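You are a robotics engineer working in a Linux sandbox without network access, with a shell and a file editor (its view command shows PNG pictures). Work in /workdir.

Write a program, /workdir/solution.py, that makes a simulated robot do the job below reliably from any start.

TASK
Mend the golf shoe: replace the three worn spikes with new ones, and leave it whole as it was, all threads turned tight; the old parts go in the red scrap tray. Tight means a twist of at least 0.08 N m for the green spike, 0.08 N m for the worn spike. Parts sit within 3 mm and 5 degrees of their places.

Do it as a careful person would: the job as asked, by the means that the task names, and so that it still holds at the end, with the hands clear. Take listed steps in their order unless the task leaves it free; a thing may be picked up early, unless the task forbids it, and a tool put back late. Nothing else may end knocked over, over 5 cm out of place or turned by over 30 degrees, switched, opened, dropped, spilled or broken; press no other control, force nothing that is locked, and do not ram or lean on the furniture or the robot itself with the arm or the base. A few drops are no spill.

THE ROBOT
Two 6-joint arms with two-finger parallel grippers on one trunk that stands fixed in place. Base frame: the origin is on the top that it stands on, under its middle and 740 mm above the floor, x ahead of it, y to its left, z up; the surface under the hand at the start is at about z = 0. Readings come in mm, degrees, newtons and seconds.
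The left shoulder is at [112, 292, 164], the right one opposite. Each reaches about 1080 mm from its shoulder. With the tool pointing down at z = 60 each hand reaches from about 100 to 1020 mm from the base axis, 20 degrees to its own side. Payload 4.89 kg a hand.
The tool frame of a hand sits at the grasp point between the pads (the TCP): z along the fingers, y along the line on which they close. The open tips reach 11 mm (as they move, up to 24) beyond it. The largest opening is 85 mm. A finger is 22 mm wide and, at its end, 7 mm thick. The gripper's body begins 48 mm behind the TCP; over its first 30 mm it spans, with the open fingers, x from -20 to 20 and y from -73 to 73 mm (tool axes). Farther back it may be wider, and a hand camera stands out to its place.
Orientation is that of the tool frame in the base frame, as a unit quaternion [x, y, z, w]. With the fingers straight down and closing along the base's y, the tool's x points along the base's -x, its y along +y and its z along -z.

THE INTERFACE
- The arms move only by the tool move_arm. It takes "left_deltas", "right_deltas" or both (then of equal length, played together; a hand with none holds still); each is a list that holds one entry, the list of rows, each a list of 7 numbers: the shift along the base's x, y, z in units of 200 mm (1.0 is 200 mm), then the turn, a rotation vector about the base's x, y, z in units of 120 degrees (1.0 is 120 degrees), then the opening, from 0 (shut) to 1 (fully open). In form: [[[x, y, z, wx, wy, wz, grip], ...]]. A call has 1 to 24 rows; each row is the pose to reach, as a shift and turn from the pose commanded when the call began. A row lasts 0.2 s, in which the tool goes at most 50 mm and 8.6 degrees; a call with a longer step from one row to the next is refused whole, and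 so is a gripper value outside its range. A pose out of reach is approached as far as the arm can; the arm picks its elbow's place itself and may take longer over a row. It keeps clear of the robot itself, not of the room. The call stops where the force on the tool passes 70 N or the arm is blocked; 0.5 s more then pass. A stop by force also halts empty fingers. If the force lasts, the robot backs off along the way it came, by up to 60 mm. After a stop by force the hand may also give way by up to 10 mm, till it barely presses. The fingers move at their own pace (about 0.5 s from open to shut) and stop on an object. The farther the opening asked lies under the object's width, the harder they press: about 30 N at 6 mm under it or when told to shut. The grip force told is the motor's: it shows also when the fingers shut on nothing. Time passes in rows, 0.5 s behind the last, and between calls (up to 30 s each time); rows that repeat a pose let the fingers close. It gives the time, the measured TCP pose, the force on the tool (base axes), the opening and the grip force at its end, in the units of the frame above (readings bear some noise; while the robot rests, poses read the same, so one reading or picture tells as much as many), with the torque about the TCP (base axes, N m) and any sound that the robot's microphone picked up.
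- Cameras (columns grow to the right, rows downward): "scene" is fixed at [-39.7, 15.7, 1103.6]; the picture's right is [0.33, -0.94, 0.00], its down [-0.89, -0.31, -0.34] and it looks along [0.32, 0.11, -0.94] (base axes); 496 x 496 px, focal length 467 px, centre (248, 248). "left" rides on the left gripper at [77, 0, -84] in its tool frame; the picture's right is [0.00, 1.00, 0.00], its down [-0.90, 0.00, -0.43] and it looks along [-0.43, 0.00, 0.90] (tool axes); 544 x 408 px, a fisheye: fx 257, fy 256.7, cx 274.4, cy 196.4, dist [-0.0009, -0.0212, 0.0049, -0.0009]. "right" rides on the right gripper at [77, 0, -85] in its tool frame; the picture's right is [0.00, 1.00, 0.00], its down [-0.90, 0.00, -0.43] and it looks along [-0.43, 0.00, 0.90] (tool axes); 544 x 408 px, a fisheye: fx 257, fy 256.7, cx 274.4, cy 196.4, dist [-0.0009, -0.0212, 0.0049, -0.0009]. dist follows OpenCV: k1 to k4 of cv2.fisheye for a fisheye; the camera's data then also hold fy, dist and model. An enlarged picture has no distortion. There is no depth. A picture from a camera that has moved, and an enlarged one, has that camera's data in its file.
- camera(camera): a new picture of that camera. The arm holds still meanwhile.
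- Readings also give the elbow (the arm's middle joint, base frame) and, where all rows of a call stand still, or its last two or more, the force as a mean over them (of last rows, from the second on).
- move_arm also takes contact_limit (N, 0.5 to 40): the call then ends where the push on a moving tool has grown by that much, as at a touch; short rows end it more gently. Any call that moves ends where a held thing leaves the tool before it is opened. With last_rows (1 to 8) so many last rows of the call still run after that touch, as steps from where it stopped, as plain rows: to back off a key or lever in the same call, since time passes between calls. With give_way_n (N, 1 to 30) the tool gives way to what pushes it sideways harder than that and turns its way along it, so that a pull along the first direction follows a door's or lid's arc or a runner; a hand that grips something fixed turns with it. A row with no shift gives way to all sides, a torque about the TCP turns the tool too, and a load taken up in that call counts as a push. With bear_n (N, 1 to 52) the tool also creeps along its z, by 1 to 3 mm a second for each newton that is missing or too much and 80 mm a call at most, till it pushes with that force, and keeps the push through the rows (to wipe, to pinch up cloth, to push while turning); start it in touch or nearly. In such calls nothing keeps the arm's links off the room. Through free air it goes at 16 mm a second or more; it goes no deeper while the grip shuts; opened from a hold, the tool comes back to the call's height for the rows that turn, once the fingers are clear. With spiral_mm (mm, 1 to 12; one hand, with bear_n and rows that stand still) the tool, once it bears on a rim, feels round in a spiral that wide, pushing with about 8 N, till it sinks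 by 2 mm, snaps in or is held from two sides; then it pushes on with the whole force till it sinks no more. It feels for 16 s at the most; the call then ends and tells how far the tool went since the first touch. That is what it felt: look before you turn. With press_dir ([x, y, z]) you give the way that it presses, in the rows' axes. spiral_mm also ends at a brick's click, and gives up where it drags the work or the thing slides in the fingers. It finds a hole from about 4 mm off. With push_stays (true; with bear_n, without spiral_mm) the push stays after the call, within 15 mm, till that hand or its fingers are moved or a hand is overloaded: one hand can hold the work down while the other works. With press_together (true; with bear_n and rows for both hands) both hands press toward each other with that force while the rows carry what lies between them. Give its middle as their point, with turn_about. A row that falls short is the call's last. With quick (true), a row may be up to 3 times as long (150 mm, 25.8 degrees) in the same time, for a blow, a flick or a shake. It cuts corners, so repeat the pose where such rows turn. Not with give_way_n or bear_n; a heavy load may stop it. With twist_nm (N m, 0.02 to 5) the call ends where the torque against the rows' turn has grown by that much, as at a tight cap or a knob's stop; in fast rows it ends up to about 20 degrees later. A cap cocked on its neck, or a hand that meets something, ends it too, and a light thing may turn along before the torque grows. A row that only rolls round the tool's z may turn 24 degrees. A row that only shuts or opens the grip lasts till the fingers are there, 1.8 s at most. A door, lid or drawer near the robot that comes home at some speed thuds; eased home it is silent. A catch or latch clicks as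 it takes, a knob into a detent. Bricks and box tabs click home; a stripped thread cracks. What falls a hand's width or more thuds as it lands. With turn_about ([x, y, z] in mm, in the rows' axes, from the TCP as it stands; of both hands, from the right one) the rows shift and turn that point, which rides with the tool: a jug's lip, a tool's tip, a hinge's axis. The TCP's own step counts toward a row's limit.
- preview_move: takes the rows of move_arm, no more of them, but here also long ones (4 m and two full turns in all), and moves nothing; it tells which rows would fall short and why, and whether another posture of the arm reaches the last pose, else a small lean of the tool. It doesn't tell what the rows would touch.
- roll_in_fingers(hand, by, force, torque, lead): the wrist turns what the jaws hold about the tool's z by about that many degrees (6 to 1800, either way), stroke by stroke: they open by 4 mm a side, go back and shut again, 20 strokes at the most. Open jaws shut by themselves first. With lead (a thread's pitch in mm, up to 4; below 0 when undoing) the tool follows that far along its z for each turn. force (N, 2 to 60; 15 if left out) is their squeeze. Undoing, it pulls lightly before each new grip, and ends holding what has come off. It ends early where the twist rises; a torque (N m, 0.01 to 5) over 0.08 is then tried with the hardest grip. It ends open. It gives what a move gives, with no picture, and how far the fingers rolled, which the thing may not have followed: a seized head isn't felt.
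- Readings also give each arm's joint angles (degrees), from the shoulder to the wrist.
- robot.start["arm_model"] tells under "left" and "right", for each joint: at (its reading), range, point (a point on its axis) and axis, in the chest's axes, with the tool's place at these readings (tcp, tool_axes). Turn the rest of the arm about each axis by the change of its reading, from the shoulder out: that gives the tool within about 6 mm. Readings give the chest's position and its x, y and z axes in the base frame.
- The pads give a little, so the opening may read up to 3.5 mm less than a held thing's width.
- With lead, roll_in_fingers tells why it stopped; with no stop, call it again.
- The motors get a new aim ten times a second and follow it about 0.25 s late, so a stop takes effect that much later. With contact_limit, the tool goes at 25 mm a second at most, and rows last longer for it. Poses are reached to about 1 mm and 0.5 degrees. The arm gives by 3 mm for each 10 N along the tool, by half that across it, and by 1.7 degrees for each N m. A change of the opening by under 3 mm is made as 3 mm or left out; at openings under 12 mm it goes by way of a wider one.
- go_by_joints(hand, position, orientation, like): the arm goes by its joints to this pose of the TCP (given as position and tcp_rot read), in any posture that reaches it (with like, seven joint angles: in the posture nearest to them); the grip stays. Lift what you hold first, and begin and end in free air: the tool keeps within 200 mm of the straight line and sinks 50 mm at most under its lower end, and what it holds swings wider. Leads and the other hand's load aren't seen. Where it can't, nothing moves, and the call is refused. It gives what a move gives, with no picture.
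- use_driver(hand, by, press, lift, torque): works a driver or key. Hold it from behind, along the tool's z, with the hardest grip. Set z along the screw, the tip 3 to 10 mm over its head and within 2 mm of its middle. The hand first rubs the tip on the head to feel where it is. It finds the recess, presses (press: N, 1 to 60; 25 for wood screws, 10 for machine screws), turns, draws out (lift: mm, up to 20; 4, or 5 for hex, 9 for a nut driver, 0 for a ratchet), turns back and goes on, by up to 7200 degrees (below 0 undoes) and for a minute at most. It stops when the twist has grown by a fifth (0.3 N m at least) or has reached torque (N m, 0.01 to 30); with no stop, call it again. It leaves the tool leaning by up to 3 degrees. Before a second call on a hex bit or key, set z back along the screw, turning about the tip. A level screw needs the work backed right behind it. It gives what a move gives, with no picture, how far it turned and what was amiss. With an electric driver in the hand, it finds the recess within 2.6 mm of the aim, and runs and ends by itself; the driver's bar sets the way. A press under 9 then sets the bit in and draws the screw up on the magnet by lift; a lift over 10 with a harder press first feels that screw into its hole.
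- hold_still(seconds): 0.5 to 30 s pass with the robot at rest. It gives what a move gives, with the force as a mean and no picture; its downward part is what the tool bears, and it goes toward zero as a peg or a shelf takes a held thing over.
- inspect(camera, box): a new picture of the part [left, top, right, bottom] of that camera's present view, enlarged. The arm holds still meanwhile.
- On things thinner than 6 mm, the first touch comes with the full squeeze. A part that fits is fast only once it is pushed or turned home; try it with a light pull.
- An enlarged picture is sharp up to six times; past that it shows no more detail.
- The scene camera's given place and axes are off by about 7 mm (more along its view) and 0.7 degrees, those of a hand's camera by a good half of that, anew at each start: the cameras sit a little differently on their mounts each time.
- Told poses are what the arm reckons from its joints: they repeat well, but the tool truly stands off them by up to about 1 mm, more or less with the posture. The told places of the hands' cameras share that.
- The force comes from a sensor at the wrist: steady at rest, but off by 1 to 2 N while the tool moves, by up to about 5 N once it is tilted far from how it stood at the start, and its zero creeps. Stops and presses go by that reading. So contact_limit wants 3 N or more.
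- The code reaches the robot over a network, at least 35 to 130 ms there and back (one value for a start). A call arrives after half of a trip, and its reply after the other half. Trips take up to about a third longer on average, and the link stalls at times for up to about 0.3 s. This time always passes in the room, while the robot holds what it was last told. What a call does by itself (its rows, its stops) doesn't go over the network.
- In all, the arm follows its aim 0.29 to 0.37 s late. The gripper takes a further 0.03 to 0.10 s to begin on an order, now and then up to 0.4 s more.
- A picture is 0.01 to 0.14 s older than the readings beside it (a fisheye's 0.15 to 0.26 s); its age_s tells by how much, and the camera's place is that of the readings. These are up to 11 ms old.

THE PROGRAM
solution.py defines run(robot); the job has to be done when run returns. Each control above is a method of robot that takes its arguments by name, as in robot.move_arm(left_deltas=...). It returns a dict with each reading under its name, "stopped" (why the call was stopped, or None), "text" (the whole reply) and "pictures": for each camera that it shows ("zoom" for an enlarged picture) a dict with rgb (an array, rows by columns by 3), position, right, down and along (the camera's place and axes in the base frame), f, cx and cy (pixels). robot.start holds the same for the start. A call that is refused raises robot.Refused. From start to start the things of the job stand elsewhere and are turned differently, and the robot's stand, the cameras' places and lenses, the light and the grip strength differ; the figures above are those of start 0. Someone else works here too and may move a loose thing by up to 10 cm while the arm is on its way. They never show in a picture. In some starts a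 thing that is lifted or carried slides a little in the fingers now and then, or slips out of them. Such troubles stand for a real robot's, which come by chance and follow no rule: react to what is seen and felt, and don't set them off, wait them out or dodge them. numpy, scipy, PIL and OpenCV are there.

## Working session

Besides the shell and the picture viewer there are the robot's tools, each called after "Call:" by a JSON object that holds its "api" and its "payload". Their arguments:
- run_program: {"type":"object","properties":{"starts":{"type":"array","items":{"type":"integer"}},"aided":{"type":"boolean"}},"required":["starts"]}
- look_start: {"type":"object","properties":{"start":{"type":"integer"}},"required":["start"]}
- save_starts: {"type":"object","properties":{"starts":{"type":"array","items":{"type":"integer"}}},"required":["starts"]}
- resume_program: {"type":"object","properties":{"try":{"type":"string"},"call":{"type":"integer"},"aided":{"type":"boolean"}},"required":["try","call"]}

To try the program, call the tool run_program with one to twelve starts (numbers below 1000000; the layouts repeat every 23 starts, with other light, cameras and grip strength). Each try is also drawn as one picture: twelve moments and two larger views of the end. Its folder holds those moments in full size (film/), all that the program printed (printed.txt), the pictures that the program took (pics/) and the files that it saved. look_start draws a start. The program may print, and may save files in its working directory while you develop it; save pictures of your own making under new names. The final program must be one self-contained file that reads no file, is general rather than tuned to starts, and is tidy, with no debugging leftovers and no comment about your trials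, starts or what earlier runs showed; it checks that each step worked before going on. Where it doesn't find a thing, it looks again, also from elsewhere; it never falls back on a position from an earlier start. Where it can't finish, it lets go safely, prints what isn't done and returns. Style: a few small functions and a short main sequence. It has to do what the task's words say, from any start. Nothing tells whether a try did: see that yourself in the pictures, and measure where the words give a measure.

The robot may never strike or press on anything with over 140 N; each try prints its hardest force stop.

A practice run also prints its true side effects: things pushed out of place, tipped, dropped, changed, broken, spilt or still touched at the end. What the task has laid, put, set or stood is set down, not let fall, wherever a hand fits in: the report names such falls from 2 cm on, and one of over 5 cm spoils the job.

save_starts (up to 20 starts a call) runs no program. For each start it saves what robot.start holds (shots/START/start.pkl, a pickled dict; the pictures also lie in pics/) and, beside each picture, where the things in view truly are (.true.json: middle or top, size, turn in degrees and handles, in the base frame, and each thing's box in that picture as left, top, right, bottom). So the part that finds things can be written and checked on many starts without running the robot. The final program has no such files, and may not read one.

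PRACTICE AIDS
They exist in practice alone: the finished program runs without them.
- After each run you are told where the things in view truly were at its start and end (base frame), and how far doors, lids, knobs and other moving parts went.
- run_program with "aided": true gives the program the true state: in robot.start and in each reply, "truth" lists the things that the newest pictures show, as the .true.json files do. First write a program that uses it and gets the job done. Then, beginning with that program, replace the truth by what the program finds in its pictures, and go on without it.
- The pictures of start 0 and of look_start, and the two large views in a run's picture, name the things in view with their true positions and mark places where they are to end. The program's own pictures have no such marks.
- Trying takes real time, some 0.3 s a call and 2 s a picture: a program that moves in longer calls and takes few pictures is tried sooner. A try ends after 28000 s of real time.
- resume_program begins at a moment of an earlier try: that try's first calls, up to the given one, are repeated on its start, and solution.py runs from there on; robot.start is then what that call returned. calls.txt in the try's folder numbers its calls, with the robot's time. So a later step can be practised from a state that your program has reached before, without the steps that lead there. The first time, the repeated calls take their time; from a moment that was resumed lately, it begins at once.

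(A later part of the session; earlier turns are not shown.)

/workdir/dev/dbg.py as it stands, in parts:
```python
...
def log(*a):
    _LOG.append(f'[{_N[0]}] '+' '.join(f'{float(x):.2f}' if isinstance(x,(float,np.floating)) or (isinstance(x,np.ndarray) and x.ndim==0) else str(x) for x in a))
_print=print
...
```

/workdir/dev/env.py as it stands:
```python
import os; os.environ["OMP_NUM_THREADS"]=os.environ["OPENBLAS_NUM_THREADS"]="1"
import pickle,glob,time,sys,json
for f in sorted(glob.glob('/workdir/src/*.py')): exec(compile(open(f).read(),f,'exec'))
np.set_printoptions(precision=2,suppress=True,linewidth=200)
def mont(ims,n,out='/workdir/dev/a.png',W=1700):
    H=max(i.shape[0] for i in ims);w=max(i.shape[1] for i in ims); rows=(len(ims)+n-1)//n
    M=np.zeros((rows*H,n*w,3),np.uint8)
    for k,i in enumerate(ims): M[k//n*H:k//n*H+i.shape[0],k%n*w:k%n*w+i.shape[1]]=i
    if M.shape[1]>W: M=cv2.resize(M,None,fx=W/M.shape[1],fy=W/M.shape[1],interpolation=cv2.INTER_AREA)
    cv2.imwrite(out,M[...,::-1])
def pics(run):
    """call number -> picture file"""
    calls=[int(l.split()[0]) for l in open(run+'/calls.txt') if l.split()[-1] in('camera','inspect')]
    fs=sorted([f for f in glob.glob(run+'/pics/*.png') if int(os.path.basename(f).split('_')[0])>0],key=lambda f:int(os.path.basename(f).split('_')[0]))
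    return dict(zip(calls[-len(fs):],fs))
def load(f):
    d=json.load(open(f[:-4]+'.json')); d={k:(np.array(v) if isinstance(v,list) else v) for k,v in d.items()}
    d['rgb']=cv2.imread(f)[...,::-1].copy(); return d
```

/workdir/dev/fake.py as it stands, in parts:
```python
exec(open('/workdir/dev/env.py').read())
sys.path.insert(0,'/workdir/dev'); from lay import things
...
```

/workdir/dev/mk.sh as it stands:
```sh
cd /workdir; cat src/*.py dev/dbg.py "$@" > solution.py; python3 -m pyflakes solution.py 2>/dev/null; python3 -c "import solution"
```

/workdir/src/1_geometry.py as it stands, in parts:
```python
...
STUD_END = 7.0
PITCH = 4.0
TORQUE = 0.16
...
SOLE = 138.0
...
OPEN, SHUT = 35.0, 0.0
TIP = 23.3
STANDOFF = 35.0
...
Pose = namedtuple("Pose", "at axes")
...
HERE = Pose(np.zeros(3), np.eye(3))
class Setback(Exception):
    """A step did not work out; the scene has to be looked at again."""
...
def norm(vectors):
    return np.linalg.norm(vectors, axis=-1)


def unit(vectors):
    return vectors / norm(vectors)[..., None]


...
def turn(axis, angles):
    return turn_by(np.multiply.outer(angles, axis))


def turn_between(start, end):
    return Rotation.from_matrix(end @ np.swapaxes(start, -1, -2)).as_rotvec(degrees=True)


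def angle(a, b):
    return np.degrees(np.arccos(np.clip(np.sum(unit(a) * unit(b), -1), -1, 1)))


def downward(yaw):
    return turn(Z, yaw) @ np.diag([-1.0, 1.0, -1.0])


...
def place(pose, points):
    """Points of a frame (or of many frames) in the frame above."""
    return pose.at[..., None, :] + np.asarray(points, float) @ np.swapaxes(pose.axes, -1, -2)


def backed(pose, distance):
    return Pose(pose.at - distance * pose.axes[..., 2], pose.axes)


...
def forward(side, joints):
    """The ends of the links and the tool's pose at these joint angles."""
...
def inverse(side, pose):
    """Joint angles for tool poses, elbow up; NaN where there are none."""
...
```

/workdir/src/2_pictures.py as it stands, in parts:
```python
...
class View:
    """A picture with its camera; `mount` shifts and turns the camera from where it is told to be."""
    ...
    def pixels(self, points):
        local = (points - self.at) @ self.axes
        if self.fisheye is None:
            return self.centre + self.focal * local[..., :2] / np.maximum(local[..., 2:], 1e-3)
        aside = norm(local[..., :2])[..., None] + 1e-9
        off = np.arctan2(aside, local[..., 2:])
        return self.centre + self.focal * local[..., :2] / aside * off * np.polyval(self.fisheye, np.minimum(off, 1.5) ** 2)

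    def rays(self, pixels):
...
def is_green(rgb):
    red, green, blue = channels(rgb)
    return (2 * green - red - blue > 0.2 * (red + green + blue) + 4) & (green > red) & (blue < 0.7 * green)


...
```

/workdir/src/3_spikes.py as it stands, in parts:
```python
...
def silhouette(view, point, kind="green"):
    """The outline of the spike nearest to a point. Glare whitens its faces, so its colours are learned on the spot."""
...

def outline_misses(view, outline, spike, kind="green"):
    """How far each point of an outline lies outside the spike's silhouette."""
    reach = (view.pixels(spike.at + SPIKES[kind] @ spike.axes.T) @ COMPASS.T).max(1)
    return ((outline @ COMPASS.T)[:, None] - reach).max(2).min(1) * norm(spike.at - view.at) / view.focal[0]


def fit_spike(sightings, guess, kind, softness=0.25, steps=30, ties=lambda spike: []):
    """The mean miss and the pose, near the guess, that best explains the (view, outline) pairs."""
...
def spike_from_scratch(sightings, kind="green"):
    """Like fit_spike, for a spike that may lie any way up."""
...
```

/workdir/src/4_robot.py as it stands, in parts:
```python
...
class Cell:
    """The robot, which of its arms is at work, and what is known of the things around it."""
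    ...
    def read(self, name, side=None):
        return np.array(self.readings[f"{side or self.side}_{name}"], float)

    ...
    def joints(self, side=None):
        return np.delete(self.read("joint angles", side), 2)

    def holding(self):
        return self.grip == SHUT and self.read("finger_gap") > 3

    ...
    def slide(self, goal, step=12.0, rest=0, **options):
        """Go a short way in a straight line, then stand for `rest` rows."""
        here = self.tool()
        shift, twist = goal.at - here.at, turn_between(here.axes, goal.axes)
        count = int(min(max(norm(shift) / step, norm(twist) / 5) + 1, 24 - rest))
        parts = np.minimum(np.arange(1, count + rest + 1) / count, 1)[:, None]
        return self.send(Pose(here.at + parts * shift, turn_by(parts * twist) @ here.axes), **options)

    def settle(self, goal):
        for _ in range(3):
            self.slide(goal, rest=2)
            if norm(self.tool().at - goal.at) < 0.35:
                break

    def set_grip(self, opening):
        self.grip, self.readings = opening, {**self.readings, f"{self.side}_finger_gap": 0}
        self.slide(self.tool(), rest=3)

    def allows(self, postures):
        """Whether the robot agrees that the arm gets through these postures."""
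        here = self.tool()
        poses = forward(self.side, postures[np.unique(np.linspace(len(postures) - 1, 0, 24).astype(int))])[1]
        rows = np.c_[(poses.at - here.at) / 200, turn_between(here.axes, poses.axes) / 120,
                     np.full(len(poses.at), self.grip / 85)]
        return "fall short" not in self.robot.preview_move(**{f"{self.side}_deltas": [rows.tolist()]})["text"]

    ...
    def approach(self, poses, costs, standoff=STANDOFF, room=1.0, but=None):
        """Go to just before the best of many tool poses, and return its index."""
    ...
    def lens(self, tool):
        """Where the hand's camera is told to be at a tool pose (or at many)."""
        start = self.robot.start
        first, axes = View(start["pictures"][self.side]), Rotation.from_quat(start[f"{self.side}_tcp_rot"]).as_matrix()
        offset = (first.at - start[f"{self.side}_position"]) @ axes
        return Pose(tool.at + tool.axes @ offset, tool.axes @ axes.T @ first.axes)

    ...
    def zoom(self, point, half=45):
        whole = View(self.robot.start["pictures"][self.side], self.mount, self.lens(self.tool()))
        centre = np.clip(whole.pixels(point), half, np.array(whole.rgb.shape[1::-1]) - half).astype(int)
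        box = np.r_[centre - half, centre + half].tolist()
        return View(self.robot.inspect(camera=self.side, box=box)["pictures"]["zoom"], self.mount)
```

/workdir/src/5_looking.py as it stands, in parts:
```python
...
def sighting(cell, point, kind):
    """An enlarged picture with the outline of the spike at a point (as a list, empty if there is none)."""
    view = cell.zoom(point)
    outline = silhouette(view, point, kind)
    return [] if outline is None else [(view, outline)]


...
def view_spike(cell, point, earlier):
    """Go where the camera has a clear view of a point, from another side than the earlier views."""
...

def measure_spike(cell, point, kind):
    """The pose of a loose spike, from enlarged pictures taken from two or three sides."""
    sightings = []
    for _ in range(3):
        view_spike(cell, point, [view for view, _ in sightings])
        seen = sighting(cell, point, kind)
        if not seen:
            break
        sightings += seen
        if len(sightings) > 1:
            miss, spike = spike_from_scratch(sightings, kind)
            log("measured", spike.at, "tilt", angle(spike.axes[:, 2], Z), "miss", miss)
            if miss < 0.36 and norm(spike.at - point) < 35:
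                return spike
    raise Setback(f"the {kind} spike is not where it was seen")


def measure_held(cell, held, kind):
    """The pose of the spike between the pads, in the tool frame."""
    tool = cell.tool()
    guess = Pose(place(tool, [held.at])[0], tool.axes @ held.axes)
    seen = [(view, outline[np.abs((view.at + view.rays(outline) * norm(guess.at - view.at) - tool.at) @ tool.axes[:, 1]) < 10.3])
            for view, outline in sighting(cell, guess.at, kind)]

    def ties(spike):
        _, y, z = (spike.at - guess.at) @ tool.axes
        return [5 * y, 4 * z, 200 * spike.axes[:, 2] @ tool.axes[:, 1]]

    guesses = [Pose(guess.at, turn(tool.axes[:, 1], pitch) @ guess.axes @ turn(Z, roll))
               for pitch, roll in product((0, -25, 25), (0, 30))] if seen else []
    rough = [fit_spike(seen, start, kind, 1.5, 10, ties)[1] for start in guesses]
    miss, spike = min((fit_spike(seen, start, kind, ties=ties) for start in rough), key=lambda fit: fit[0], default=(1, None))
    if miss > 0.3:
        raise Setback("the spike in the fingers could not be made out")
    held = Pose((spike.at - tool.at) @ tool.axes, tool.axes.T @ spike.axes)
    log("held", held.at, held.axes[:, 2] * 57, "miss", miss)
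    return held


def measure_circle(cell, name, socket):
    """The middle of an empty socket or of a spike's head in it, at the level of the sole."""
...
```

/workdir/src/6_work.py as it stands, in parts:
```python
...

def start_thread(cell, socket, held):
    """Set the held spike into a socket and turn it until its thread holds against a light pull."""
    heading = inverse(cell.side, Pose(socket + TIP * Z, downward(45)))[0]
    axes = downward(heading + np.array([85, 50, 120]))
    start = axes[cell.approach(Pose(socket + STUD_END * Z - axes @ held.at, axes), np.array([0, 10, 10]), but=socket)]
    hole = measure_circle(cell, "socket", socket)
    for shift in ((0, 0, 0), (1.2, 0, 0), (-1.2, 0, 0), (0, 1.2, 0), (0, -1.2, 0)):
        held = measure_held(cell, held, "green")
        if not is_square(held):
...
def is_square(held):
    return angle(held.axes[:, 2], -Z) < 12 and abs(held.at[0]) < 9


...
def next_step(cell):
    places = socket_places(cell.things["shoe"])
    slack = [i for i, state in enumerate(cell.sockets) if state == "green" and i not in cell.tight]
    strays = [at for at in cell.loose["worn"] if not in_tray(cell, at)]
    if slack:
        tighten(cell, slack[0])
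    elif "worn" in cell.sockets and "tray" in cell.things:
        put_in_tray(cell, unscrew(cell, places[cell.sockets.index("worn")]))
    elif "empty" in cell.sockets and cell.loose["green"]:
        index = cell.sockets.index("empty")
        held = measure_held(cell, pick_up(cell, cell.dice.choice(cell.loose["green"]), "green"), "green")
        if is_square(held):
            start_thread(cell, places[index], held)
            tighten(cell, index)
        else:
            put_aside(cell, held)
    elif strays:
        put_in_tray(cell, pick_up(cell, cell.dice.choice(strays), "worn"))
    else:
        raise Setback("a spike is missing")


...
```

```bash
cd /workdir && tail -n +20 $(ls -d runs/*/ | tail -1)log.txt | cut -c1-280 | head -90
```

```text
[133] put down [ 308.5 -211.2    4. ] lean 0.00 tilt 0.00 drop 0.00
[134] tray 1.00 0.49
[136] touch [0.5 0.3 1.4] [0.4 0.2 0.6]
[153] survey 4 ggeegge [] G [372. 308.   9.] [328. 240.   9.] [290. 506.   9.] W [ 308. -132.    9.] [ 308. -174.    9.] [ 310. -212.    9.]
[158] PREVIEW right hand would fall short: row 24 (row 24: joint 6 at its end (1 is at the shoulder); short by 2.0 mm and 64.0 degrees; another posture of the arm reaches the last pose)
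[162] measured [327.1 240.    6.9] tilt 0.72 miss 0.33
[165] grasp pitch 0.00 offset 0.00 tilt 0.72
[166] recheck 0.14
[169] gap 24.00 [ 0.4 -0.2  0.3]
[172] held [ 0.2  0.2 21.7] [  1.  -0. -57.] miss 0.05
[176] circle socket 0.94 [1.  0.5]
[177] held [ 0.6  0.3 21.7] [  0.2   0.  -57. ] miss 0.05
[179] insert [-0.  -0.1  0.5] spare 1.90 [ 0.8  0.2 -0.5]
[181] sunk -3.60 pull True 0.00 [ 0.1  3.9 -0.7]
[186] circle head 0.71 [0.8 1.2]
[190] sole touch -1.00 [0.4 0.  0.8]
[192] tighten the twist at the wrist rose to the torque asked for 61.00 [ 0.2  1.7 23.5]
[193] tighten the twist at the wrist rose to the torque asked for 1.00 [ 0.4  1.7 23.8]
[195] circle head 0.82 [0.4 0.7]
[208] survey 4 gggegge [] G [372. 308.   9.] [290. 508.   9.] W [ 308. -132.    9.] [ 308. -172.    9.] [ 308. -212.    9.]
[209] PREVIEW right hand would fall short: row 22, 23, 24 (row 22: joint 3 at its end (1 is at the shoulder); short by 19.0 mm and 146.0 degrees; another posture of the arm reaches the last pose)
[217] measured [289.7 509.9   6.4] tilt 0.37 miss 0.17
[219] grasp pitch -10.00 offset 0.00 tilt 9.63
[220] recheck 0.15
[225] gap 24.00 [ 0.9 -0.4  0.6]
[228] held [ 0.3 -0.2 20.8] [ 11.1   0.  -55.9] miss 0.06
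[229] PREVIEW right hand would fall short: row 19, 20, 21, 22, 23, 24 (row 19: joint 6 at its end (1 is at the shoulder); short by 12.0 mm and 149.0 degrees; another posture of the arm reaches the last pose)
[230] PREVIEW right hand would fall short: row 22, 23, 24 (row 22: joint 6 at its end (1 is at the shoulder); short by 14.0 mm and 148.0 degrees; another posture of the arm reaches the last pose)
[231] PREVIEW right hand would fall short: row 16, 17, 18, 19, 20, 21, 22, 23, 24 (row 16: joint 6 at its end (1 is at the shoulder); short by 10.0 mm and 156.0 degrees; another posture of the arm reaches the last pose)
[231] ## Setback: there is no free way to the place
[237] put down [480. -40.   0.] lean 0.00 tilt 0.00 drop 0.00
[239] touch [ 0.8 -0.6 -1.1] [ 0.1 -0.6  0.6]
[256] survey 4 gggegge [] G [370. 306.   9.] [478. -44.   9.] W [ 308. -132.    9.] [ 308. -172.    9.] [ 308. -212.    9.]
[264] measured [370.3 307.8   7.1] tilt 0.65 miss 0.09
[266] grasp pitch 0.00 offset 0.00 tilt 0.65
[267] recheck 0.16
[272] gap 23.60 [ 0.2 -1.2  0.5]
[275] held [ 0.7  0.3 21.8] [  0.8   0.  -57. ] miss 0.18
[279] circle socket 0.95 [0.6 0.6]
[280] ## Setback: the spike in the fingers could not be made out
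[284] put down [400.  40.   0.] lean 0.00 tilt 0.00 drop 0.00
[286] touch [ 0.5 -0.4  0.4] [-0.1  0.3  0.3]
[302] survey 4 gggegge [] G [400.  36.   9.] [478. -44.   9.] W [ 308. -132.    9.] [ 308. -172.    9.] [ 308. -212.    9.]
[309] measured [480.6 -41.3   7.8] tilt 0.22 miss 0.10
[311] grasp pitch 0.00 offset 0.00 tilt 0.22
[312] recheck 0.27
[315] gap 23.60 [-0.4 -0.1  0.2]
[318] held [ 0.9  0.2 22. ] [  0.2   0.  -57. ] miss 0.07
[319] PREVIEW right hand would fall short: row 16, 17, 18, 19, 20, 21, 22, 23, 24 (row 16: joint 6 at its end (1 is at the shoulder); short by 20.0 mm and 166.0 degrees; another posture of the arm reaches the last pose)
[320] PREVIEW right hand would fall short: row 18, 19, 20, 21, 22, 23, 24 (row 18: joint 6 at its end (1 is at the shoulder); short by 11.0 mm and 174.0 degrees; another posture of the arm reaches the last pose)
[321] PREVIEW right hand would fall short: row 14, 15, 16, 17, 18, 19, 20, 21, 22, 23, 24 (row 14: joint 6 at its end (1 is at the shoulder); short by 15.0 mm and 165.0 degrees; another posture of the arm reaches the last pose)
[321] ## Setback: there is no free way to the place
[325] put down [480.  80.   0.] lean 0.00 tilt 0.00 drop 0.00
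[327] touch [-0.2  0.3  1.3] [0.3 0.2 0.9]
[343] survey 4 gggegge [] G [400.  36.   9.] [476.  76.   9.] W [ 308. -132.    9.] [ 308. -174.    9.] [ 310. -212.    9.]
[350] measured [400.1  38.4   7. ] tilt 1.02 miss 0.20
[352] grasp pitch 0.00 offset 0.00 tilt 1.02
[353] recheck 0.31
[358] gap 23.60 [-0.5 -0.5  0.6]
[361] held [ 0.5  0.  21.8] [  1.9   0.  -57. ] miss 0.06
[365] circle socket 0.95 [0.9 0.6]
[366] ## Setback: the spike in the fingers could not be made out
[366] cpu 62.24
```

```bash
cd /workdir && cat > dev/show.py <<'E'
exec(open('/workdir/dev/env.py').read())
ims=[]
for a in sys.argv[1:]:
    if 'start' in a: P=pics(glob.glob('runs/'+a)[-1] if '*' in a else 'runs/'+a); continue
    n,*d=a.split(':'); n=min(P,key=lambda k:abs(k-int(n)+.1)); v=View(load(P[n])); im=v.rgb.copy()
    if d:
        o=silhouette(v,v.at+v.rays(np.array([272.,272]))*float(d[0]),*d[1:])
        for p in ([] if o is None else o): cv2.circle(im,tuple(p.astype(int)),2,(255,0,255),-1)
    cv2.putText(im,str(n),(5,25),0,.9,(255,255,0),2); ims.append(im)
mont(ims,min(5,len(ims)),W=min(1700,380*len(ims)))
E
python3 dev/show.py 015_start21 280:131 366:131 275:131 157:200 162:200
```

```text
(no output)
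```

View /workdir/dev/a.png

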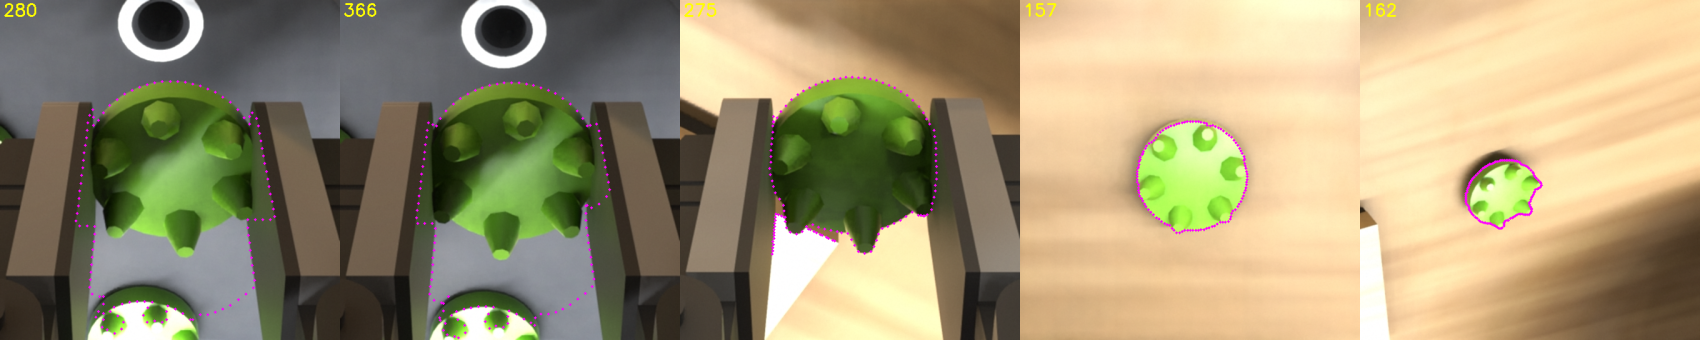

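```bash
cd /workdir && python3 - <<'E'
import sys; sys.path.insert(0,'dev'); from ed import *
sub(3,'def outline_misses(','''def outline_between_pads(view, point):
    """The upper and lower edge of a green spike in the fingers, short of the pads, which shine green beside it."""
    scale = view.focal[0] / norm(point - view.at)
    band = np.abs(np.arange(view.rgb.shape[1]) - view.pixels(point)[0]) < 10.3 * scale
    _, labels, stats, _ = cv2.connectedComponentsWithStats(cv2.medianBlur(np.uint8(is_green(view.rgb) & band), 5))
    if len(stats) < 2 or stats[1:, cv2.CC_STAT_AREA].max() < 100 * scale ** 2:
        return None
    spike = labels == 1 + stats[1:, cv2.CC_STAT_AREA].argmax()
    return np.array([(column, row) for column in np.flatnonzero(spike.any(0))[::5]
                     for row in np.flatnonzero(spike[:, column])[[0, -1]]], float)


def outline_misses(''')
fn(5,'measure_held','''
def measure_held(cell, held):
    """The pose of the green spike between the pads, in the tool frame."""
    tool = cell.tool()
    guess = Pose(place(tool, [held.at])[0], tool.axes @ held.axes)
    view = cell.zoom(guess.at)
    outline = outline_between_pads(view, guess.at)
    if outline is None:
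        raise Setback("no new spike shows between the fingers")

    def ties(spike):
        _, y, z = (spike.at - guess.at) @ tool.axes
        return [5 * y, 4 * z, 200 * spike.axes[:, 2] @ tool.axes[:, 1]]

    def fit(pitch, roll):
        start = Pose(guess.at, turn(tool.axes[:, 1], pitch) @ guess.axes @ turn(Z, roll))
        rough = fit_spike([(view, outline)], start, "green", 1.5, 10, ties)[1]
        return fit_spike([(view, outline)], rough, "green", ties=ties)

    miss, spike = min((fit(*turns) for turns in product((0, -25, 25), (0, 30))), key=lambda result: result[0])
    held = Pose((spike.at - tool.at) @ tool.axes, tool.axes.T @ spike.axes)
    log("held", held.at, held.axes[:, 2] * 57, "miss", miss)
    if miss > 0.35:
        raise Setback("the spike in the fingers could not be made out")
    return held
''')
fn(5,'measure_spike','''
def measure_spike(cell, point, kind):
    """The pose of a loose spike, from enlarged pictures taken from two or three sides."""
    sightings = []
    for tolerance in (None, 0.25, 0.45):
        view_spike(cell, point, [view for view, _ in sightings])
        seen = sighting(cell, point, kind)
        if not seen:
            break
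        sightings += seen
        if tolerance:
            miss, spike = spike_from_scratch(sightings, kind)
            log("measured", spike.at, "tilt", angle(spike.axes[:, 2], Z), "miss", miss)
            if miss < tolerance and norm(spike.at - point) < 35:
                return spike
    raise Setback(f"the {kind} spike is not where it was seen")
''')
fn(6,'start_thread','''
def touch_socket(cell, hole, held, axes):
    """Stand the held spike upright on a hole; returns its pose in the tool frame and the tool's pose at the touch."""
    def pose(height):
        # Along the camera's line of sight the stud meets the hole however deep it sits in the fingers.
        upright = Rotation.align_vectors(Z, axes @ held.axes[:, 2])[0].as_matrix() @ axes
        sight = upright @ (held.at - cell.lens(HERE).at)
        return Pose(hole + (STUD_END - 0.7) * Z - upright @ held.at + height * sight / sight[2], upright)

    cell.slide(pose(8), 6, rest=2, contact_limit=8)
    held = measure_held(cell, held)
    if not is_square(held):
        raise Setback("the spike has shifted in the fingers")
    cell.settle(pose(5))
    cell.slide(pose(-6), 0.6, contact_limit=3)
    log("insert", cell.tool().at - pose(0).at, cell.read("force"))
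    return held, Pose(np.r_[pose(0).at[:2], cell.tool().at[2]], pose(0).axes)


def start_thread(cell, socket, held):
    """Set the held spike into a socket and turn it until its thread holds against a light pull."""
    heading = inverse(cell.side, Pose(socket + TIP * Z, downward(45)))[0]
    axes = downward(heading + np.array([85, 50, 120]))
    axes = axes[cell.approach(Pose(socket + STUD_END * Z - axes @ held.at, axes), np.array([0, 10, 10]), but=socket)]
    hole = measure_circle(cell, "socket", socket)
    for aim in hole + np.array([(0, 0, 0), (1.2, 0, 0), (-1.2, 0, 0), (0, 1.2, 0), (0, -1.2, 0)]) @ axes.T:
        held, touch = touch_socket(cell, aim, held, axes)
        depth = np.clip(touch.at[2] - TIP - SOLE - 1, 0.8, 1.9)
        twists = turn(Z, -np.linspace(0, 360 * depth / PITCH, 22))
        cell.send(Pose(aim + twists @ (touch.at - aim), twists @ touch.axes), bear_n=4)
        turned = cell.tool()
        holds = cell.slide(Pose(turned.at + 6 * Z, turned.axes), 0.7, contact_limit=5)
        log("sunk", turned.at[2] - touch.at[2], "tips", turned.at[2] - TIP - SOLE, "pull", bool(holds), cell.tool().at[2] - turned.at[2], cell.read("force"))
        if holds and cell.tool().at[2] - turned.at[2] < 3:
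            cell.set_grip(OPEN)
            cell.slide(backed(cell.tool(), STANDOFF))
            return
        cell.slide(backed(turned, 15))
        cell.send(Pose(np.tile(cell.tool().at, (len(twists), 1)), twists[::-1] @ touch.axes))
    raise Setback("the new spike's thread did not take")
''')
sub(6,'"green"), "green")','"green"))')
fn(4,'allows','''
    def allows(self, postures):
        """Whether the robot agrees that the arm gets through these postures."""
        poses = forward(self.side, postures[np.unique(np.linspace(len(postures) - 1, 0, 24).astype(int))])[1]
        return "fall short" not in self.robot.preview_move(**self.rows(poses))["text"]
''')
fn(4,'send','''
    def rows(self, poses):
        """The argument of a call that leads through the poses; its turns carry on past half a turn."""
        here = self.tool()
        turns = turn_between(here.axes, poses.axes)
        for earlier, later in zip(turns, turns[1:]):
            if norm(later - earlier) > 180:
                later -= 360 * unit(later)
        rows = np.c_[(poses.at - here.at) / 200, turns / 120, np.full(len(turns), self.grip / 85)]
        return {f"{self.side}_deltas": [rows.tolist()]}

    def send(self, poses, **options):
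        """Run one call through the poses; returns why it was stopped, if it was."""
        held = self.holding()
        self.readings = self.robot.move_arm(**self.rows(poses), **options)
        if held and not self.holding():
            raise Setback("the spike slipped out of the fingers")
        return self.readings["stopped"]
''')
E
sh dev/mk.sh
```

```text
(no output)
```

Call:
{"api": "run_program", "payload": {"starts": [21,7,6,0]}}

```text
start 21: the program ran to its end; ended at 795 s after 361 calls; force stops 0; side effects: none; picture: runs/016_start21/film.png
truly, at the start (base frame, mm): green spike middle [255.0, -6.0, 141.0], turned -90.0 degrees; green spike middle [371.0, 309.0, 8.0], turned 11.0 degrees; green spike middle [290.0, 511.0, 8.0], turned -34.0 degrees; green spike middle [207.0, 116.0, 141.0], turned -90.0 degrees; green spike middle [259.0, 166.0, 141.0], turned -90.0 degrees; green spike middle [328.0, 241.0, 8.0], turned -167.0 degrees; green spike middle [228.0, 216.0, 141.0], turned -90.0 degrees; worn spike middle [215.0, -6.0, 141.0], turned -90.0 degrees; worn spike middle [258.0, 116.0, 141.0], turned -90.0 degrees; worn spike middle [202.0, 166.0, 141.0], turned -90.0 degrees; red scrap tray top [310.0, -170.0, 4.0], turned -90.0 degrees; leaflet middle [567.0, 398.0, 133.0], turned -101.0 degrees; red scrap tray middle [310.0, -170.0, 13.0], turned -90.0 degrees
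truly, at the end (base frame, mm): green spike middle [255.0, -6.0, 141.0], turned -89.0 degrees; green spike middle [215.0, -6.0, 141.0], turned -120.0 degrees; green spike middle [258.0, 116.0, 141.0], turned -64.0 degrees; green spike middle [207.0, 116.0, 141.0], turned -90.0 degrees; green spike middle [259.0, 166.0, 141.0], turned -90.0 degrees; green spike middle [202.0, 166.0, 141.0], turned -92.0 degrees; green spike middle [228.0, 216.0, 141.0], turned -90.0 degrees; worn spike middle [310.0, -211.0, 12.0], turned 172.0 degrees; worn spike middle [309.0, -131.0, 12.0], turned 166.0 degrees; worn spike middle [309.0, -171.0, 12.0], turned -105.0 degrees; red scrap tray top [310.0, -170.0, 4.0], turned -90.0 degrees; red scrap tray middle [310.0, -170.0, 13.0], turned -90.0 degrees
[320] Setback: the new spike did not come tight
[361] The shoe is mended.

start 7: the program ran to its end; ended at 958 s after 409 calls; force stops 0; side effects: none; picture: runs/016_start7/film.png
truly, at the start (base frame, mm): green spike middle [255.0, -6.0, 141.0], turned -90.0 degrees; green spike middle [231.0, 363.0, 8.0], turned 157.0 degrees; green spike middle [416.0, 331.0, 8.0], turned -24.0 degrees; green spike middle [207.0, 116.0, 141.0], turned -90.0 degrees; green spike middle [259.0, 166.0, 141.0], turned -90.0 degrees; green spike middle [300.0, 290.0, 11.0], turned 136.0 degrees; green spike middle [228.0, 216.0, 141.0], turned -90.0 degrees; worn spike middle [215.0, -6.0, 141.0], turned -90.0 degrees; worn spike middle [258.0, 116.0, 141.0], turned -90.0 degrees; worn spike middle [202.0, 166.0, 141.0], turned -90.0 degrees; red scrap tray top [310.0, -170.0, 4.0], turned -90.0 degrees; leaflet middle [569.0, 429.0, 133.0], turned -92.0 degrees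; spike holder middle [355.0, 364.0, 9.0], turned -109.0 degrees
truly, at the end (base frame, mm): green spike middle [255.0, -6.0, 141.0], turned -90.0 degrees; green spike middle [202.0, 166.0, 141.0], turned 93.0 degrees; green spike middle [416.0, 331.0, 8.0], turned -24.0 degrees; green spike middle [207.0, 116.0, 141.0], turned -90.0 degrees; green spike middle [259.0, 166.0, 141.0], turned -90.0 degrees; green spike middle [258.0, 116.0, 141.0], turned 24.0 degrees; green spike middle [228.0, 216.0, 141.0], turned -90.0 degrees; worn spike middle [309.0, -209.0, 12.0], turned 163.0 degrees; worn spike middle [309.0, -169.0, 12.0], turned -105.0 degrees; worn spike middle [303.0, -13.0, 8.0], turned -82.0 degrees; red scrap tray top [310.0, -170.0, 4.0], turned -90.0 degrees; spike holder middle [355.0, 364.0, 9.0], turned -109.0 degrees; leaflet middle [569.0, 429.0, 133.0], turned -92.0 degrees
[57] Setback: the spike slipped out of the fingers
[200] Setback: the spike slipped out of the fingers
[375] Setback: there is no free way to the place
[409] Setback: there is no free way to the place

start 6: the program ran to its end; ended at 970 s after 449 calls; force stops 0; side effects: none; picture: runs/016_start6/film.png
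truly, at the start (base frame, mm): green spike middle [205.0, -56.0, 141.0], turned -90.0 degrees; green spike middle [307.0, 231.0, 12.0], turned 87.0 degrees; green spike middle [122.0, 301.0, 8.0], turned 0.0 degrees; green spike middle [157.0, 66.0, 141.0], turned -90.0 degrees; green spike middle [209.0, 116.0, 141.0], turned -90.0 degrees; green spike middle [292.0, 370.0, 12.0], turned -12.0 degrees; green spike middle [178.0, 166.0, 141.0], turned -90.0 degrees; worn spike middle [165.0, -56.0, 141.0], turned -90.0 degrees; worn spike middle [208.0, 66.0, 141.0], turned -90.0 degrees; worn spike middle [152.0, 116.0, 141.0], turned -90.0 degrees; red scrap tray top [260.0, -220.0, 4.0], turned -90.0 degrees; leaflet middle [492.0, 426.0, 133.0], turned -89.0 degrees
truly, at the end (base frame, mm): green spike middle [205.0, -56.0, 141.0], turned -90.0 degrees; green spike middle [208.0, 66.0, 141.0], turned 11.0 degrees; green spike middle [152.0, 116.0, 141.0], turned 104.0 degrees; green spike middle [157.0, 66.0, 141.0], turned -90.0 degrees; green spike middle [209.0, 116.0, 141.0], turned -90.0 degrees; green spike middle [165.0, -56.0, 141.0], turned -85.0 degrees; green spike middle [178.0, 166.0, 141.0], turned -90.0 degrees; worn spike middle [260.0, -258.0, 12.0], turned 171.0 degrees; worn spike middle [246.0, -199.0, 12.0], turned -133.0 degrees; worn spike middle [274.0, -219.0, 12.0], turned -109.0 degrees; red scrap tray top [260.0, -220.0, 4.0], turned -90.0 degrees; red scrap tray middle [260.0, -220.0, 13.0], turned -90.0 degrees
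[406] Setback: the new spike did not come tight
[449] The shoe is mended.

start 0: the program ran to its end; ended at 779 s after 346 calls; force stops 0; side effects: none; picture: runs/016_start0/film.png
truly, at the start (base frame, mm): green spike middle [205.0, -56.0, 141.0], turned -90.0 degrees; green spike middle [97.0, 259.0, 8.0], turned -170.0 degrees; green spike middle [238.0, 439.0, 8.0], turned 131.0 degrees; green spike middle [157.0, 66.0, 141.0], turned -90.0 degrees; green spike middle [209.0, 116.0, 141.0], turned -90.0 degrees; green spike middle [224.0, 218.0, 11.0], turned 176.0 degrees; green spike middle [178.0, 166.0, 141.0], turned -90.0 degrees; worn spike middle [165.0, -56.0, 141.0], turned -90.0 degrees; worn spike middle [208.0, 66.0, 141.0], turned -90.0 degrees; worn spike middle [152.0, 116.0, 141.0], turned -90.0 degrees; red scrap tray top [260.0, -220.0, 4.0], turned -90.0 degrees; leaflet middle [456.0, 443.0, 133.0], turned -79.0 degrees
truly, at the end (base frame, mm): green spike middle [205.0, -56.0, 141.0], turned -90.0 degrees; green spike middle [208.0, 66.0, 141.0], turned -16.0 degrees; green spike middle [152.0, 116.0, 141.0], turned 77.0 degrees; green spike middle [157.0, 66.0, 141.0], turned -90.0 degrees; green spike middle [209.0, 116.0, 141.0], turned -90.0 degrees; green spike middle [165.0, -56.0, 141.0], turned 49.0 degrees; green spike middle [178.0, 166.0, 141.0], turned -90.0 degrees; worn spike middle [260.0, -257.0, 12.0], turned 172.0 degrees; worn spike middle [260.0, -178.0, 12.0], turned 167.0 degrees; worn spike middle [274.0, -218.0, 12.0], turned -110.0 degrees; red scrap tray top [260.0, -220.0, 4.0], turned -90.0 degrees; red scrap tray middle [260.0, -220.0, 13.0], turned -90.0 degrees
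[346] The shoe is mended.
```

```bash
cd /workdir && grep -B12 -A16 "did not come tight" runs/016_start21/log.txt | cut -c1-170; echo; grep -B9 -A8 "did not come tight" runs/016_start6/log.txt | cut -c1-170; echo; grep -B4 -A2 "Setback" runs/016_start7/log.txt | cut -c1-230; grep -h "tighten\|sunk" runs/016_start0/log.txt | cut -c1-150
```

```text
[290] gap 23.60 [ 0.6 -0.2 -0.4]
[293] held [ 0.6 -0.  22.1] [ -1.8  -0.  -57. ] miss 0.15
[298] circle socket 0.94 [0.  0.5]
[300] held [ 0.8  0.5 22.2] [  0.5  -0.1 -57. ] miss 0.07
[304] insert [ 0.1 -0.3 -0.6] [ 0.5 -0.9  2. ]
[306] sunk -1.90 tips 2.70 pull True 0.00 [-0.8  4.5 -0.3]
[311] circle head 0.87 [0.1 0.9]
[315] sole touch -1.10 [ 0.3 -0.6  0.9]
[317] tighten the twist at the wrist rose to the torque asked for 62.00 [-0.5  1.1 24.4]
[318] tighten the grip shut on nothing 0.00 [ 0.6 -0.8 33.5]
[319] tighten the jaws are shut, and hold nothing 0.00 [ 0.6 -0.8 33.5]
[320] tighten the jaws are shut, and hold nothing 0.00 [ 0.6 -0.8 33.5]
[320] ## Setback: the new spike did not come tight
[335] survey 4 ggggggg [] G W [ 308. -132.    9.] [ 308. -174.    9.] [ 308. -212.    9.]
[338] circle head 0.86 [-0.3  0.9]
[342] sole touch -0.80 [-0.1 -0.6  0.6]
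[344] tighten the twist at the wrist rose to the torque asked for 0.00 [-0.5  0.9 24.9]
[346] circle head 0.87 [-0.3  1. ]
[359] survey 4 ggggggg [] G W [ 308. -132.    9.] [ 308. -174.    9.] [ 308. -212.    9.]
[361] ## The shoe is mended.
[361] cpu 35.12

[386] held [ 7.3  0.1 22.4] [ -0.7   0.1 -57. ] miss 0.06
[390] insert [-0.1 -0.   0.6] [0.  0.5 0.1]
[392] sunk -3.00 tips 3.10 pull True 0.00 [ 0.8 -0.3 -0.4]
[397] circle head 0.69 [-0.9  0.3]
[399] sole touch -0.10 [-0.1 -0.3  0.4]
[403] tighten the twist at the wrist rose to the torque asked for 67.00 [-0.4 -0.3 24.9]
[404] tighten the grip shut on nothing 0.00 [ 0.1 -1.3 34.1]
[405] tighten the jaws are shut, and hold nothing 0.00 [ 0.2 -1.2 34.1]
[406] tighten the jaws are shut, and hold nothing 0.00 [ 0.2 -1.2 34.1]
[406] ## Setback: the new spike did not come tight
[421] survey 4 ggggggg [] G W [ 246. -198.    9.] [ 274. -220.    9.] [ 260. -258.    9.]
[424] circle head 0.83 [-0.1  0.2]
[428] sole touch -0.10 [ 0.6 -0.3  0.6]
[432] tighten the twist at the wrist rose to the torque asked for 1.00 [-0.  -0.  25.1]
[434] circle head 0.85 [-0.1  0.1]
[447] survey 4 ggggggg [] G W [ 244. -198.    9.] [ 274. -220.    9.] [ 260. -258.    9.]
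[449] ## The shoe is mended.
[449] cpu 49.75

[49] circle head 0.61 [-0.1 -0.5]
[51] sole touch -0.10 [ 0.  -0.7  0.7]
[53] unscrew it has come off its thread and is still held -380.00 23.20 [-0.7 -0.2 33.7]
[57] STOP stopped in row 13 (right hand): the held thing left the tool; the commanded pose is now the measured one
[57] ## Setback: the spike slipped out of the fingers
[88] survey 8 ggewggw [] G [300. 290.   9.] [230. 362.   9.] [416. 332.   9.] W [302. -14.   9.]
[92] circle head 0.86 [ 0.2 -0.4]
--
[189] recheck 0.45
[194] gap 24.00 [-0.4 -0.7  0.1]
[197] held [ 7.8 -0.2 19.2] [-50.1   0.3 -27.2] miss 0.24
[200] STOP stopped in row 18 (right hand): the held thing left the tool; the commanded pose is now the measured one
[200] ## Setback: the spike slipped out of the fingers
[231] survey 8 ggeegge [] G [230. 364.   9.] [416. 332.   9.] [458.  76.   9.] W [ 310. -170.    9.] [ 310. -210.    9.] [302. -14.   9.]
[238] measured [230.9 363.2   7.3] tilt 0.64 miss 0.09
--
[342] tighten the twist at the wrist rose to the torque asked for 1.00 [-0.5 -0.8 24.3]
[344] circle head 0.85 [-0.1 -0.1]
[367] survey 7 gggggge [] G [416. 332.   9.] W [ 310. -170.    9.] [ 310. -210.    9.] [302. -14.   9.]
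[375] measured [416.  331.6   6.2] tilt 179.05 miss 0.13
[375] ## Setback: there is no free way to the place
[401] survey 7 gggggge [] G [416. 330.   9.] W [ 310. -168.    9.] [ 310. -210.    9.] [302. -14.   9.]
[409] measured [415.9 331.8   6.4] tilt 179.31 miss 0.23
[409] ## Setback: there is no free way to the place
[409] cpu 158.47
[187] sunk -2.10 tips 2.10 pull True 0.00 [-0.3 -0.5  0.1]
[200] tighten the twist at the wrist rose to the torque asked for 67.00 [ 0.3 -0.1 24.8]
[201] tighten the twist at the wrist rose to the torque asked for 1.00 [ 0.4  0.  24.9]
[254] sunk -2.00 tips 2.70 pull True 0.00 [0.3 1.1 1.1]
[267] tighten the twist at the wrist rose to the torque asked for 62.00 [ 0.2 -0.8 24.4]
[268] tighten the twist at the wrist rose to the torque asked for 1.00 [ 0.1 -0.8 24.5]
[315] sunk -1.90 tips 3.60 pull True 0.00 [0.2 0.2 1. ]
[328] tighten the twist at the wrist rose to the torque asked for 62.00 [-0.2 -0.8 24.8]
[329] tighten the twist at the wrist rose to the torque asked for 1.00 [-0.2 -0.9 30.7]
```

```bash
cd /workdir && cat > dev/x1.py <<'E'

def brief(r): return ' | '.join(l for l in r['text'].split('\n') if not l.startswith(('left_','chest','head','right_elbow','right_tcp')))
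def run(robot):
    r=robot.hold_still(seconds=.5); _print(brief(r))
    for i in range(2):
        r=robot.roll_in_fingers(hand='right', by=360, force=25, torque=TORQUE, lead=0.5); _print(brief(r))
        robot.inspect(camera='right',box=[184,150,364,330])
E
sh dev/mk.sh dev/x1.py
```

```text
(no output)
```

Call:
{"api": "resume_program", "payload": {"try": "runs/016_start21", "call": 316}}

```text
start 21: the program ran to its end; ended at 716 s after 5 calls; force stops 0; side effects: rs spike is still touched; picture: runs/017_start21/film.png
truly, at the start (base frame, mm): green spike middle [255.0, -6.0, 141.0], turned -90.0 degrees; green spike middle [371.0, 309.0, 8.0], turned 11.0 degrees; green spike middle [290.0, 511.0, 8.0], turned -34.0 degrees; green spike middle [207.0, 116.0, 141.0], turned -90.0 degrees; green spike middle [259.0, 166.0, 141.0], turned -90.0 degrees; green spike middle [328.0, 241.0, 8.0], turned -167.0 degrees; green spike middle [228.0, 216.0, 141.0], turned -90.0 degrees; worn spike middle [215.0, -6.0, 141.0], turned -90.0 degrees; worn spike middle [258.0, 116.0, 141.0], turned -90.0 degrees; worn spike middle [202.0, 166.0, 141.0], turned -90.0 degrees; red scrap tray top [310.0, -170.0, 4.0], turned -90.0 degrees; leaflet middle [567.0, 398.0, 133.0], turned -101.0 degrees; red scrap tray middle [310.0, -170.0, 13.0], turned -90.0 degrees
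truly, at the end (base frame, mm): green spike middle [255.0, -6.0, 141.0], turned -89.0 degrees; green spike middle [215.0, -6.0, 141.0], turned -122.0 degrees; green spike middle [258.0, 116.0, 141.0], turned -64.0 degrees; green spike middle [207.0, 116.0, 141.0], turned -90.0 degrees; green spike middle [259.0, 166.0, 141.0], turned -90.0 degrees; green spike middle [202.0, 166.0, 141.0], turned -92.0 degrees; green spike middle [228.0, 216.0, 141.0], turned -90.0 degrees; worn spike middle [310.0, -211.0, 12.0], turned 172.0 degrees; worn spike middle [309.0, -131.0, 12.0], turned 166.0 degrees; worn spike middle [309.0, -171.0, 12.0], turned -105.0 degrees; red scrap tray top [310.0, -170.0, 4.0], turned -90.0 degrees; red scrap tray middle [310.0, -170.0, 13.0], turned -90.0 degrees; spike holder middle [300.0, 370.0, 9.0], turned -90.0 degrees
clock: 672.7 | right_position: [214.5, -6.8, 162.6] | right_force: [0.0, 0.0, -0.1] | right_mean force: [0.04, 0.01, -0.11] | right_ft_torque: [0.03, 0.01, 0.01] | right_finger_gap: 35.2 | right_finger_force: 0.1 | right_joint angles: [52.0, -3.5, 0.0, 121.5, 118.1, 90.3, 45.4]
clock: 687.3 | right_position: [214.0, -6.8, 162.2] | right_force: [-2.0, -0.1, 0.0] | right_mean force: [-1.83, -0.02, -0.28] | right_ft_torque: [0.07, 0.12, 0.01] | right_finger_gap: 36.4 | right_finger_force: 0.0 | right_joint angles: [51.6, -3.5, 0.0, 121.4, 117.7, 89.5, 153.7] | fingers rolled: 62.0 | strokes: 3 | stopped: the twist at the wrist rose to the torque asked for
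clock: 715.5 | right_position: [215.8, -8.8, 171.4] | right_force: [-0.1, 0.1, 0.1] | right_mean force: [-0.01, 0.02, 0.15] | right_ft_torque: [0.02, 0.0, 0.0] | right_finger_gap: 0.0 | right_finger_force: 17.9 | right_joint angles: [51.7, -4.0, 0.0, 120.2, 115.5, 90.3, -21.9] | fingers rolled: 0.0 | strokes: 0 | stopped: the grip shut on nothing
```

```bash
cd /workdir && cat > dev/x1.py <<'E'

def run(robot):
    robot.start=robot.hold_still(seconds=.5); c=Cell(robot); c.side='right'
    def yaw():
        T=robot.camera(camera='right')['truth']; return [(t['yaw'],t['centre'][2]) for t in T if t['name']=='green spike' and abs(t['centre'][1]+6)<3]
    def tw(a,**kw):
        t=c.tool(); s=c.slide(Pose(t.at,turn(Z,a)@t.axes),**kw)
        snd=[l for l in c.readings['text'].split('\n') if 'crack' in l or 'sound' in l]
        _print((c.joints()[5].item(),c.read('ft_torque')[2].item(),c.read('force')[2].item()),s or '',snd or '',end=' ')
    c.set_grip(SHUT); _print(c.read('finger_gap'),c.read('finger_force'),yaw()); tw(-30); tw(-20); _print(yaw())
    for i in range(30):
        tw(-3)
        if i%6==5: _print(yaw())
    for i in range(12):
        tw(3)
        if i%6==5: _print(yaw())
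E
sh dev/mk.sh dev/x1.py
```

```text
(no output)
```

Call:
{"api": "resume_program", "payload": {"try": "runs/016_start21", "call": 316, "aided": true}}

```text
start 21: the program ran to its end; ended at 715 s after 55 calls; force stops 0; side effects: rs spike is still touched; picture: runs/018_start21/film.png
truly, at the start (base frame, mm): green spike middle [255.0, -6.0, 141.0], turned -90.0 degrees; green spike middle [371.0, 309.0, 8.0], turned 11.0 degrees; green spike middle [290.0, 511.0, 8.0], turned -34.0 degrees; green spike middle [207.0, 116.0, 141.0], turned -90.0 degrees; green spike middle [259.0, 166.0, 141.0], turned -90.0 degrees; green spike middle [328.0, 241.0, 8.0], turned -167.0 degrees; green spike middle [228.0, 216.0, 141.0], turned -90.0 degrees; worn spike middle [215.0, -6.0, 141.0], turned -90.0 degrees; worn spike middle [258.0, 116.0, 141.0], turned -90.0 degrees; worn spike middle [202.0, 166.0, 141.0], turned -90.0 degrees; red scrap tray top [310.0, -170.0, 4.0], turned -90.0 degrees; leaflet middle [567.0, 398.0, 133.0], turned -101.0 degrees; red scrap tray middle [310.0, -170.0, 13.0], turned -90.0 degrees
truly, at the end (base frame, mm): green spike middle [255.0, -6.0, 141.0], turned -90.0 degrees; green spike middle [215.0, -6.0, 141.0], turned -89.0 degrees; green spike middle [258.0, 116.0, 141.0], turned -64.0 degrees; green spike middle [207.0, 116.0, 141.0], turned -90.0 degrees; green spike middle [259.0, 166.0, 141.0], turned -90.0 degrees; green spike middle [202.0, 166.0, 141.0], turned -92.0 degrees; green spike middle [228.0, 216.0, 141.0], turned -90.0 degrees; worn spike middle [310.0, -211.0, 12.0], turned 172.0 degrees; red scrap tray top [310.0, -170.0, 4.0], turned -90.0 degrees; red scrap tray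 middle [310.0, -170.0, 13.0], turned -90.0 degrees; spike holder middle [300.0, 370.0, 9.0], turned -90.0 degrees
24.0 22.0 [(-90.0, 141.0), (-21.0, 142.0)]
(75.3, 0.03, 0.1)   (95.2, 0.03, -2.8)   [(-71.0, 141.0)]
(98.0, 0.04, -3.1)   (101.1, 0.05, -3.4)   (104.4, 0.04, -3.6)   (107.3, 0.05, -3.4)   (110.1, 0.03, -3.3)   (113.2, 0.03, -3.3)   [(-90.0, 141.0), (-89.0, 141.0)]
(116.4, 0.04, -3.1)   (119.0, 0.04, -3.2)   (122.0, 0.06, -3.1)   (125.1, 0.08, -3.7)   (128.2, 0.1, -3.6)   (131.0, 0.12, -3.5)   [(-90.0, 141.0), (-107.0, 141.0)]
(134.0, 0.13, -2.4)   (137.0, 0.14, -3.4)   (139.8, 0.16, -3.3)   (142.8, 0.16, -3.4)   (145.9, 0.18, -3.4)   (148.8, 0.18, -2.7)   [(-90.0, 141.0), (-122.0, 141.0)]
(151.8, 0.15, -2.6)   (155.0, 0.13, -3.7)   (157.9, 0.22, -2.7)   (160.8, 0.29, -2.9)   (163.4, 0.38, -0.7)   (166.6, 0.34, 0.1)   [(-90.0, 141.0), (-122.0, 141.0)]
(169.5, 0.3, -0.4)   (172.7, 0.28, -0.6)   (175.1, 0.22, -0.7)   (175.5, 0.04, -0.2)   (175.4, 0.02, -0.3)   (175.6, 0.11, -0.7)   [(-90.0, 141.0), (-122.0, 141.0)]
(172.8, -0.09, -0.2)   (169.6, -0.13, 0.3)   (166.8, -0.12, -0.1)   (163.6, -0.07, -0.1)   (160.9, -0.09, -0.2)   (157.6, -0.07, -0.8)   [(-90.0, 141.0), (-105.0, 141.0)]
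(154.3, -0.02, -0.4)   (151.4, -0.01, -0.5)   (148.6, 0.02, -0.3)   (145.3, 0.03, -0.2)   (142.5, 0.02, -0.4)   (139.6, 0.02, -0.4)   [(-90.0, 141.0), (-89.0, 141.0)]
```

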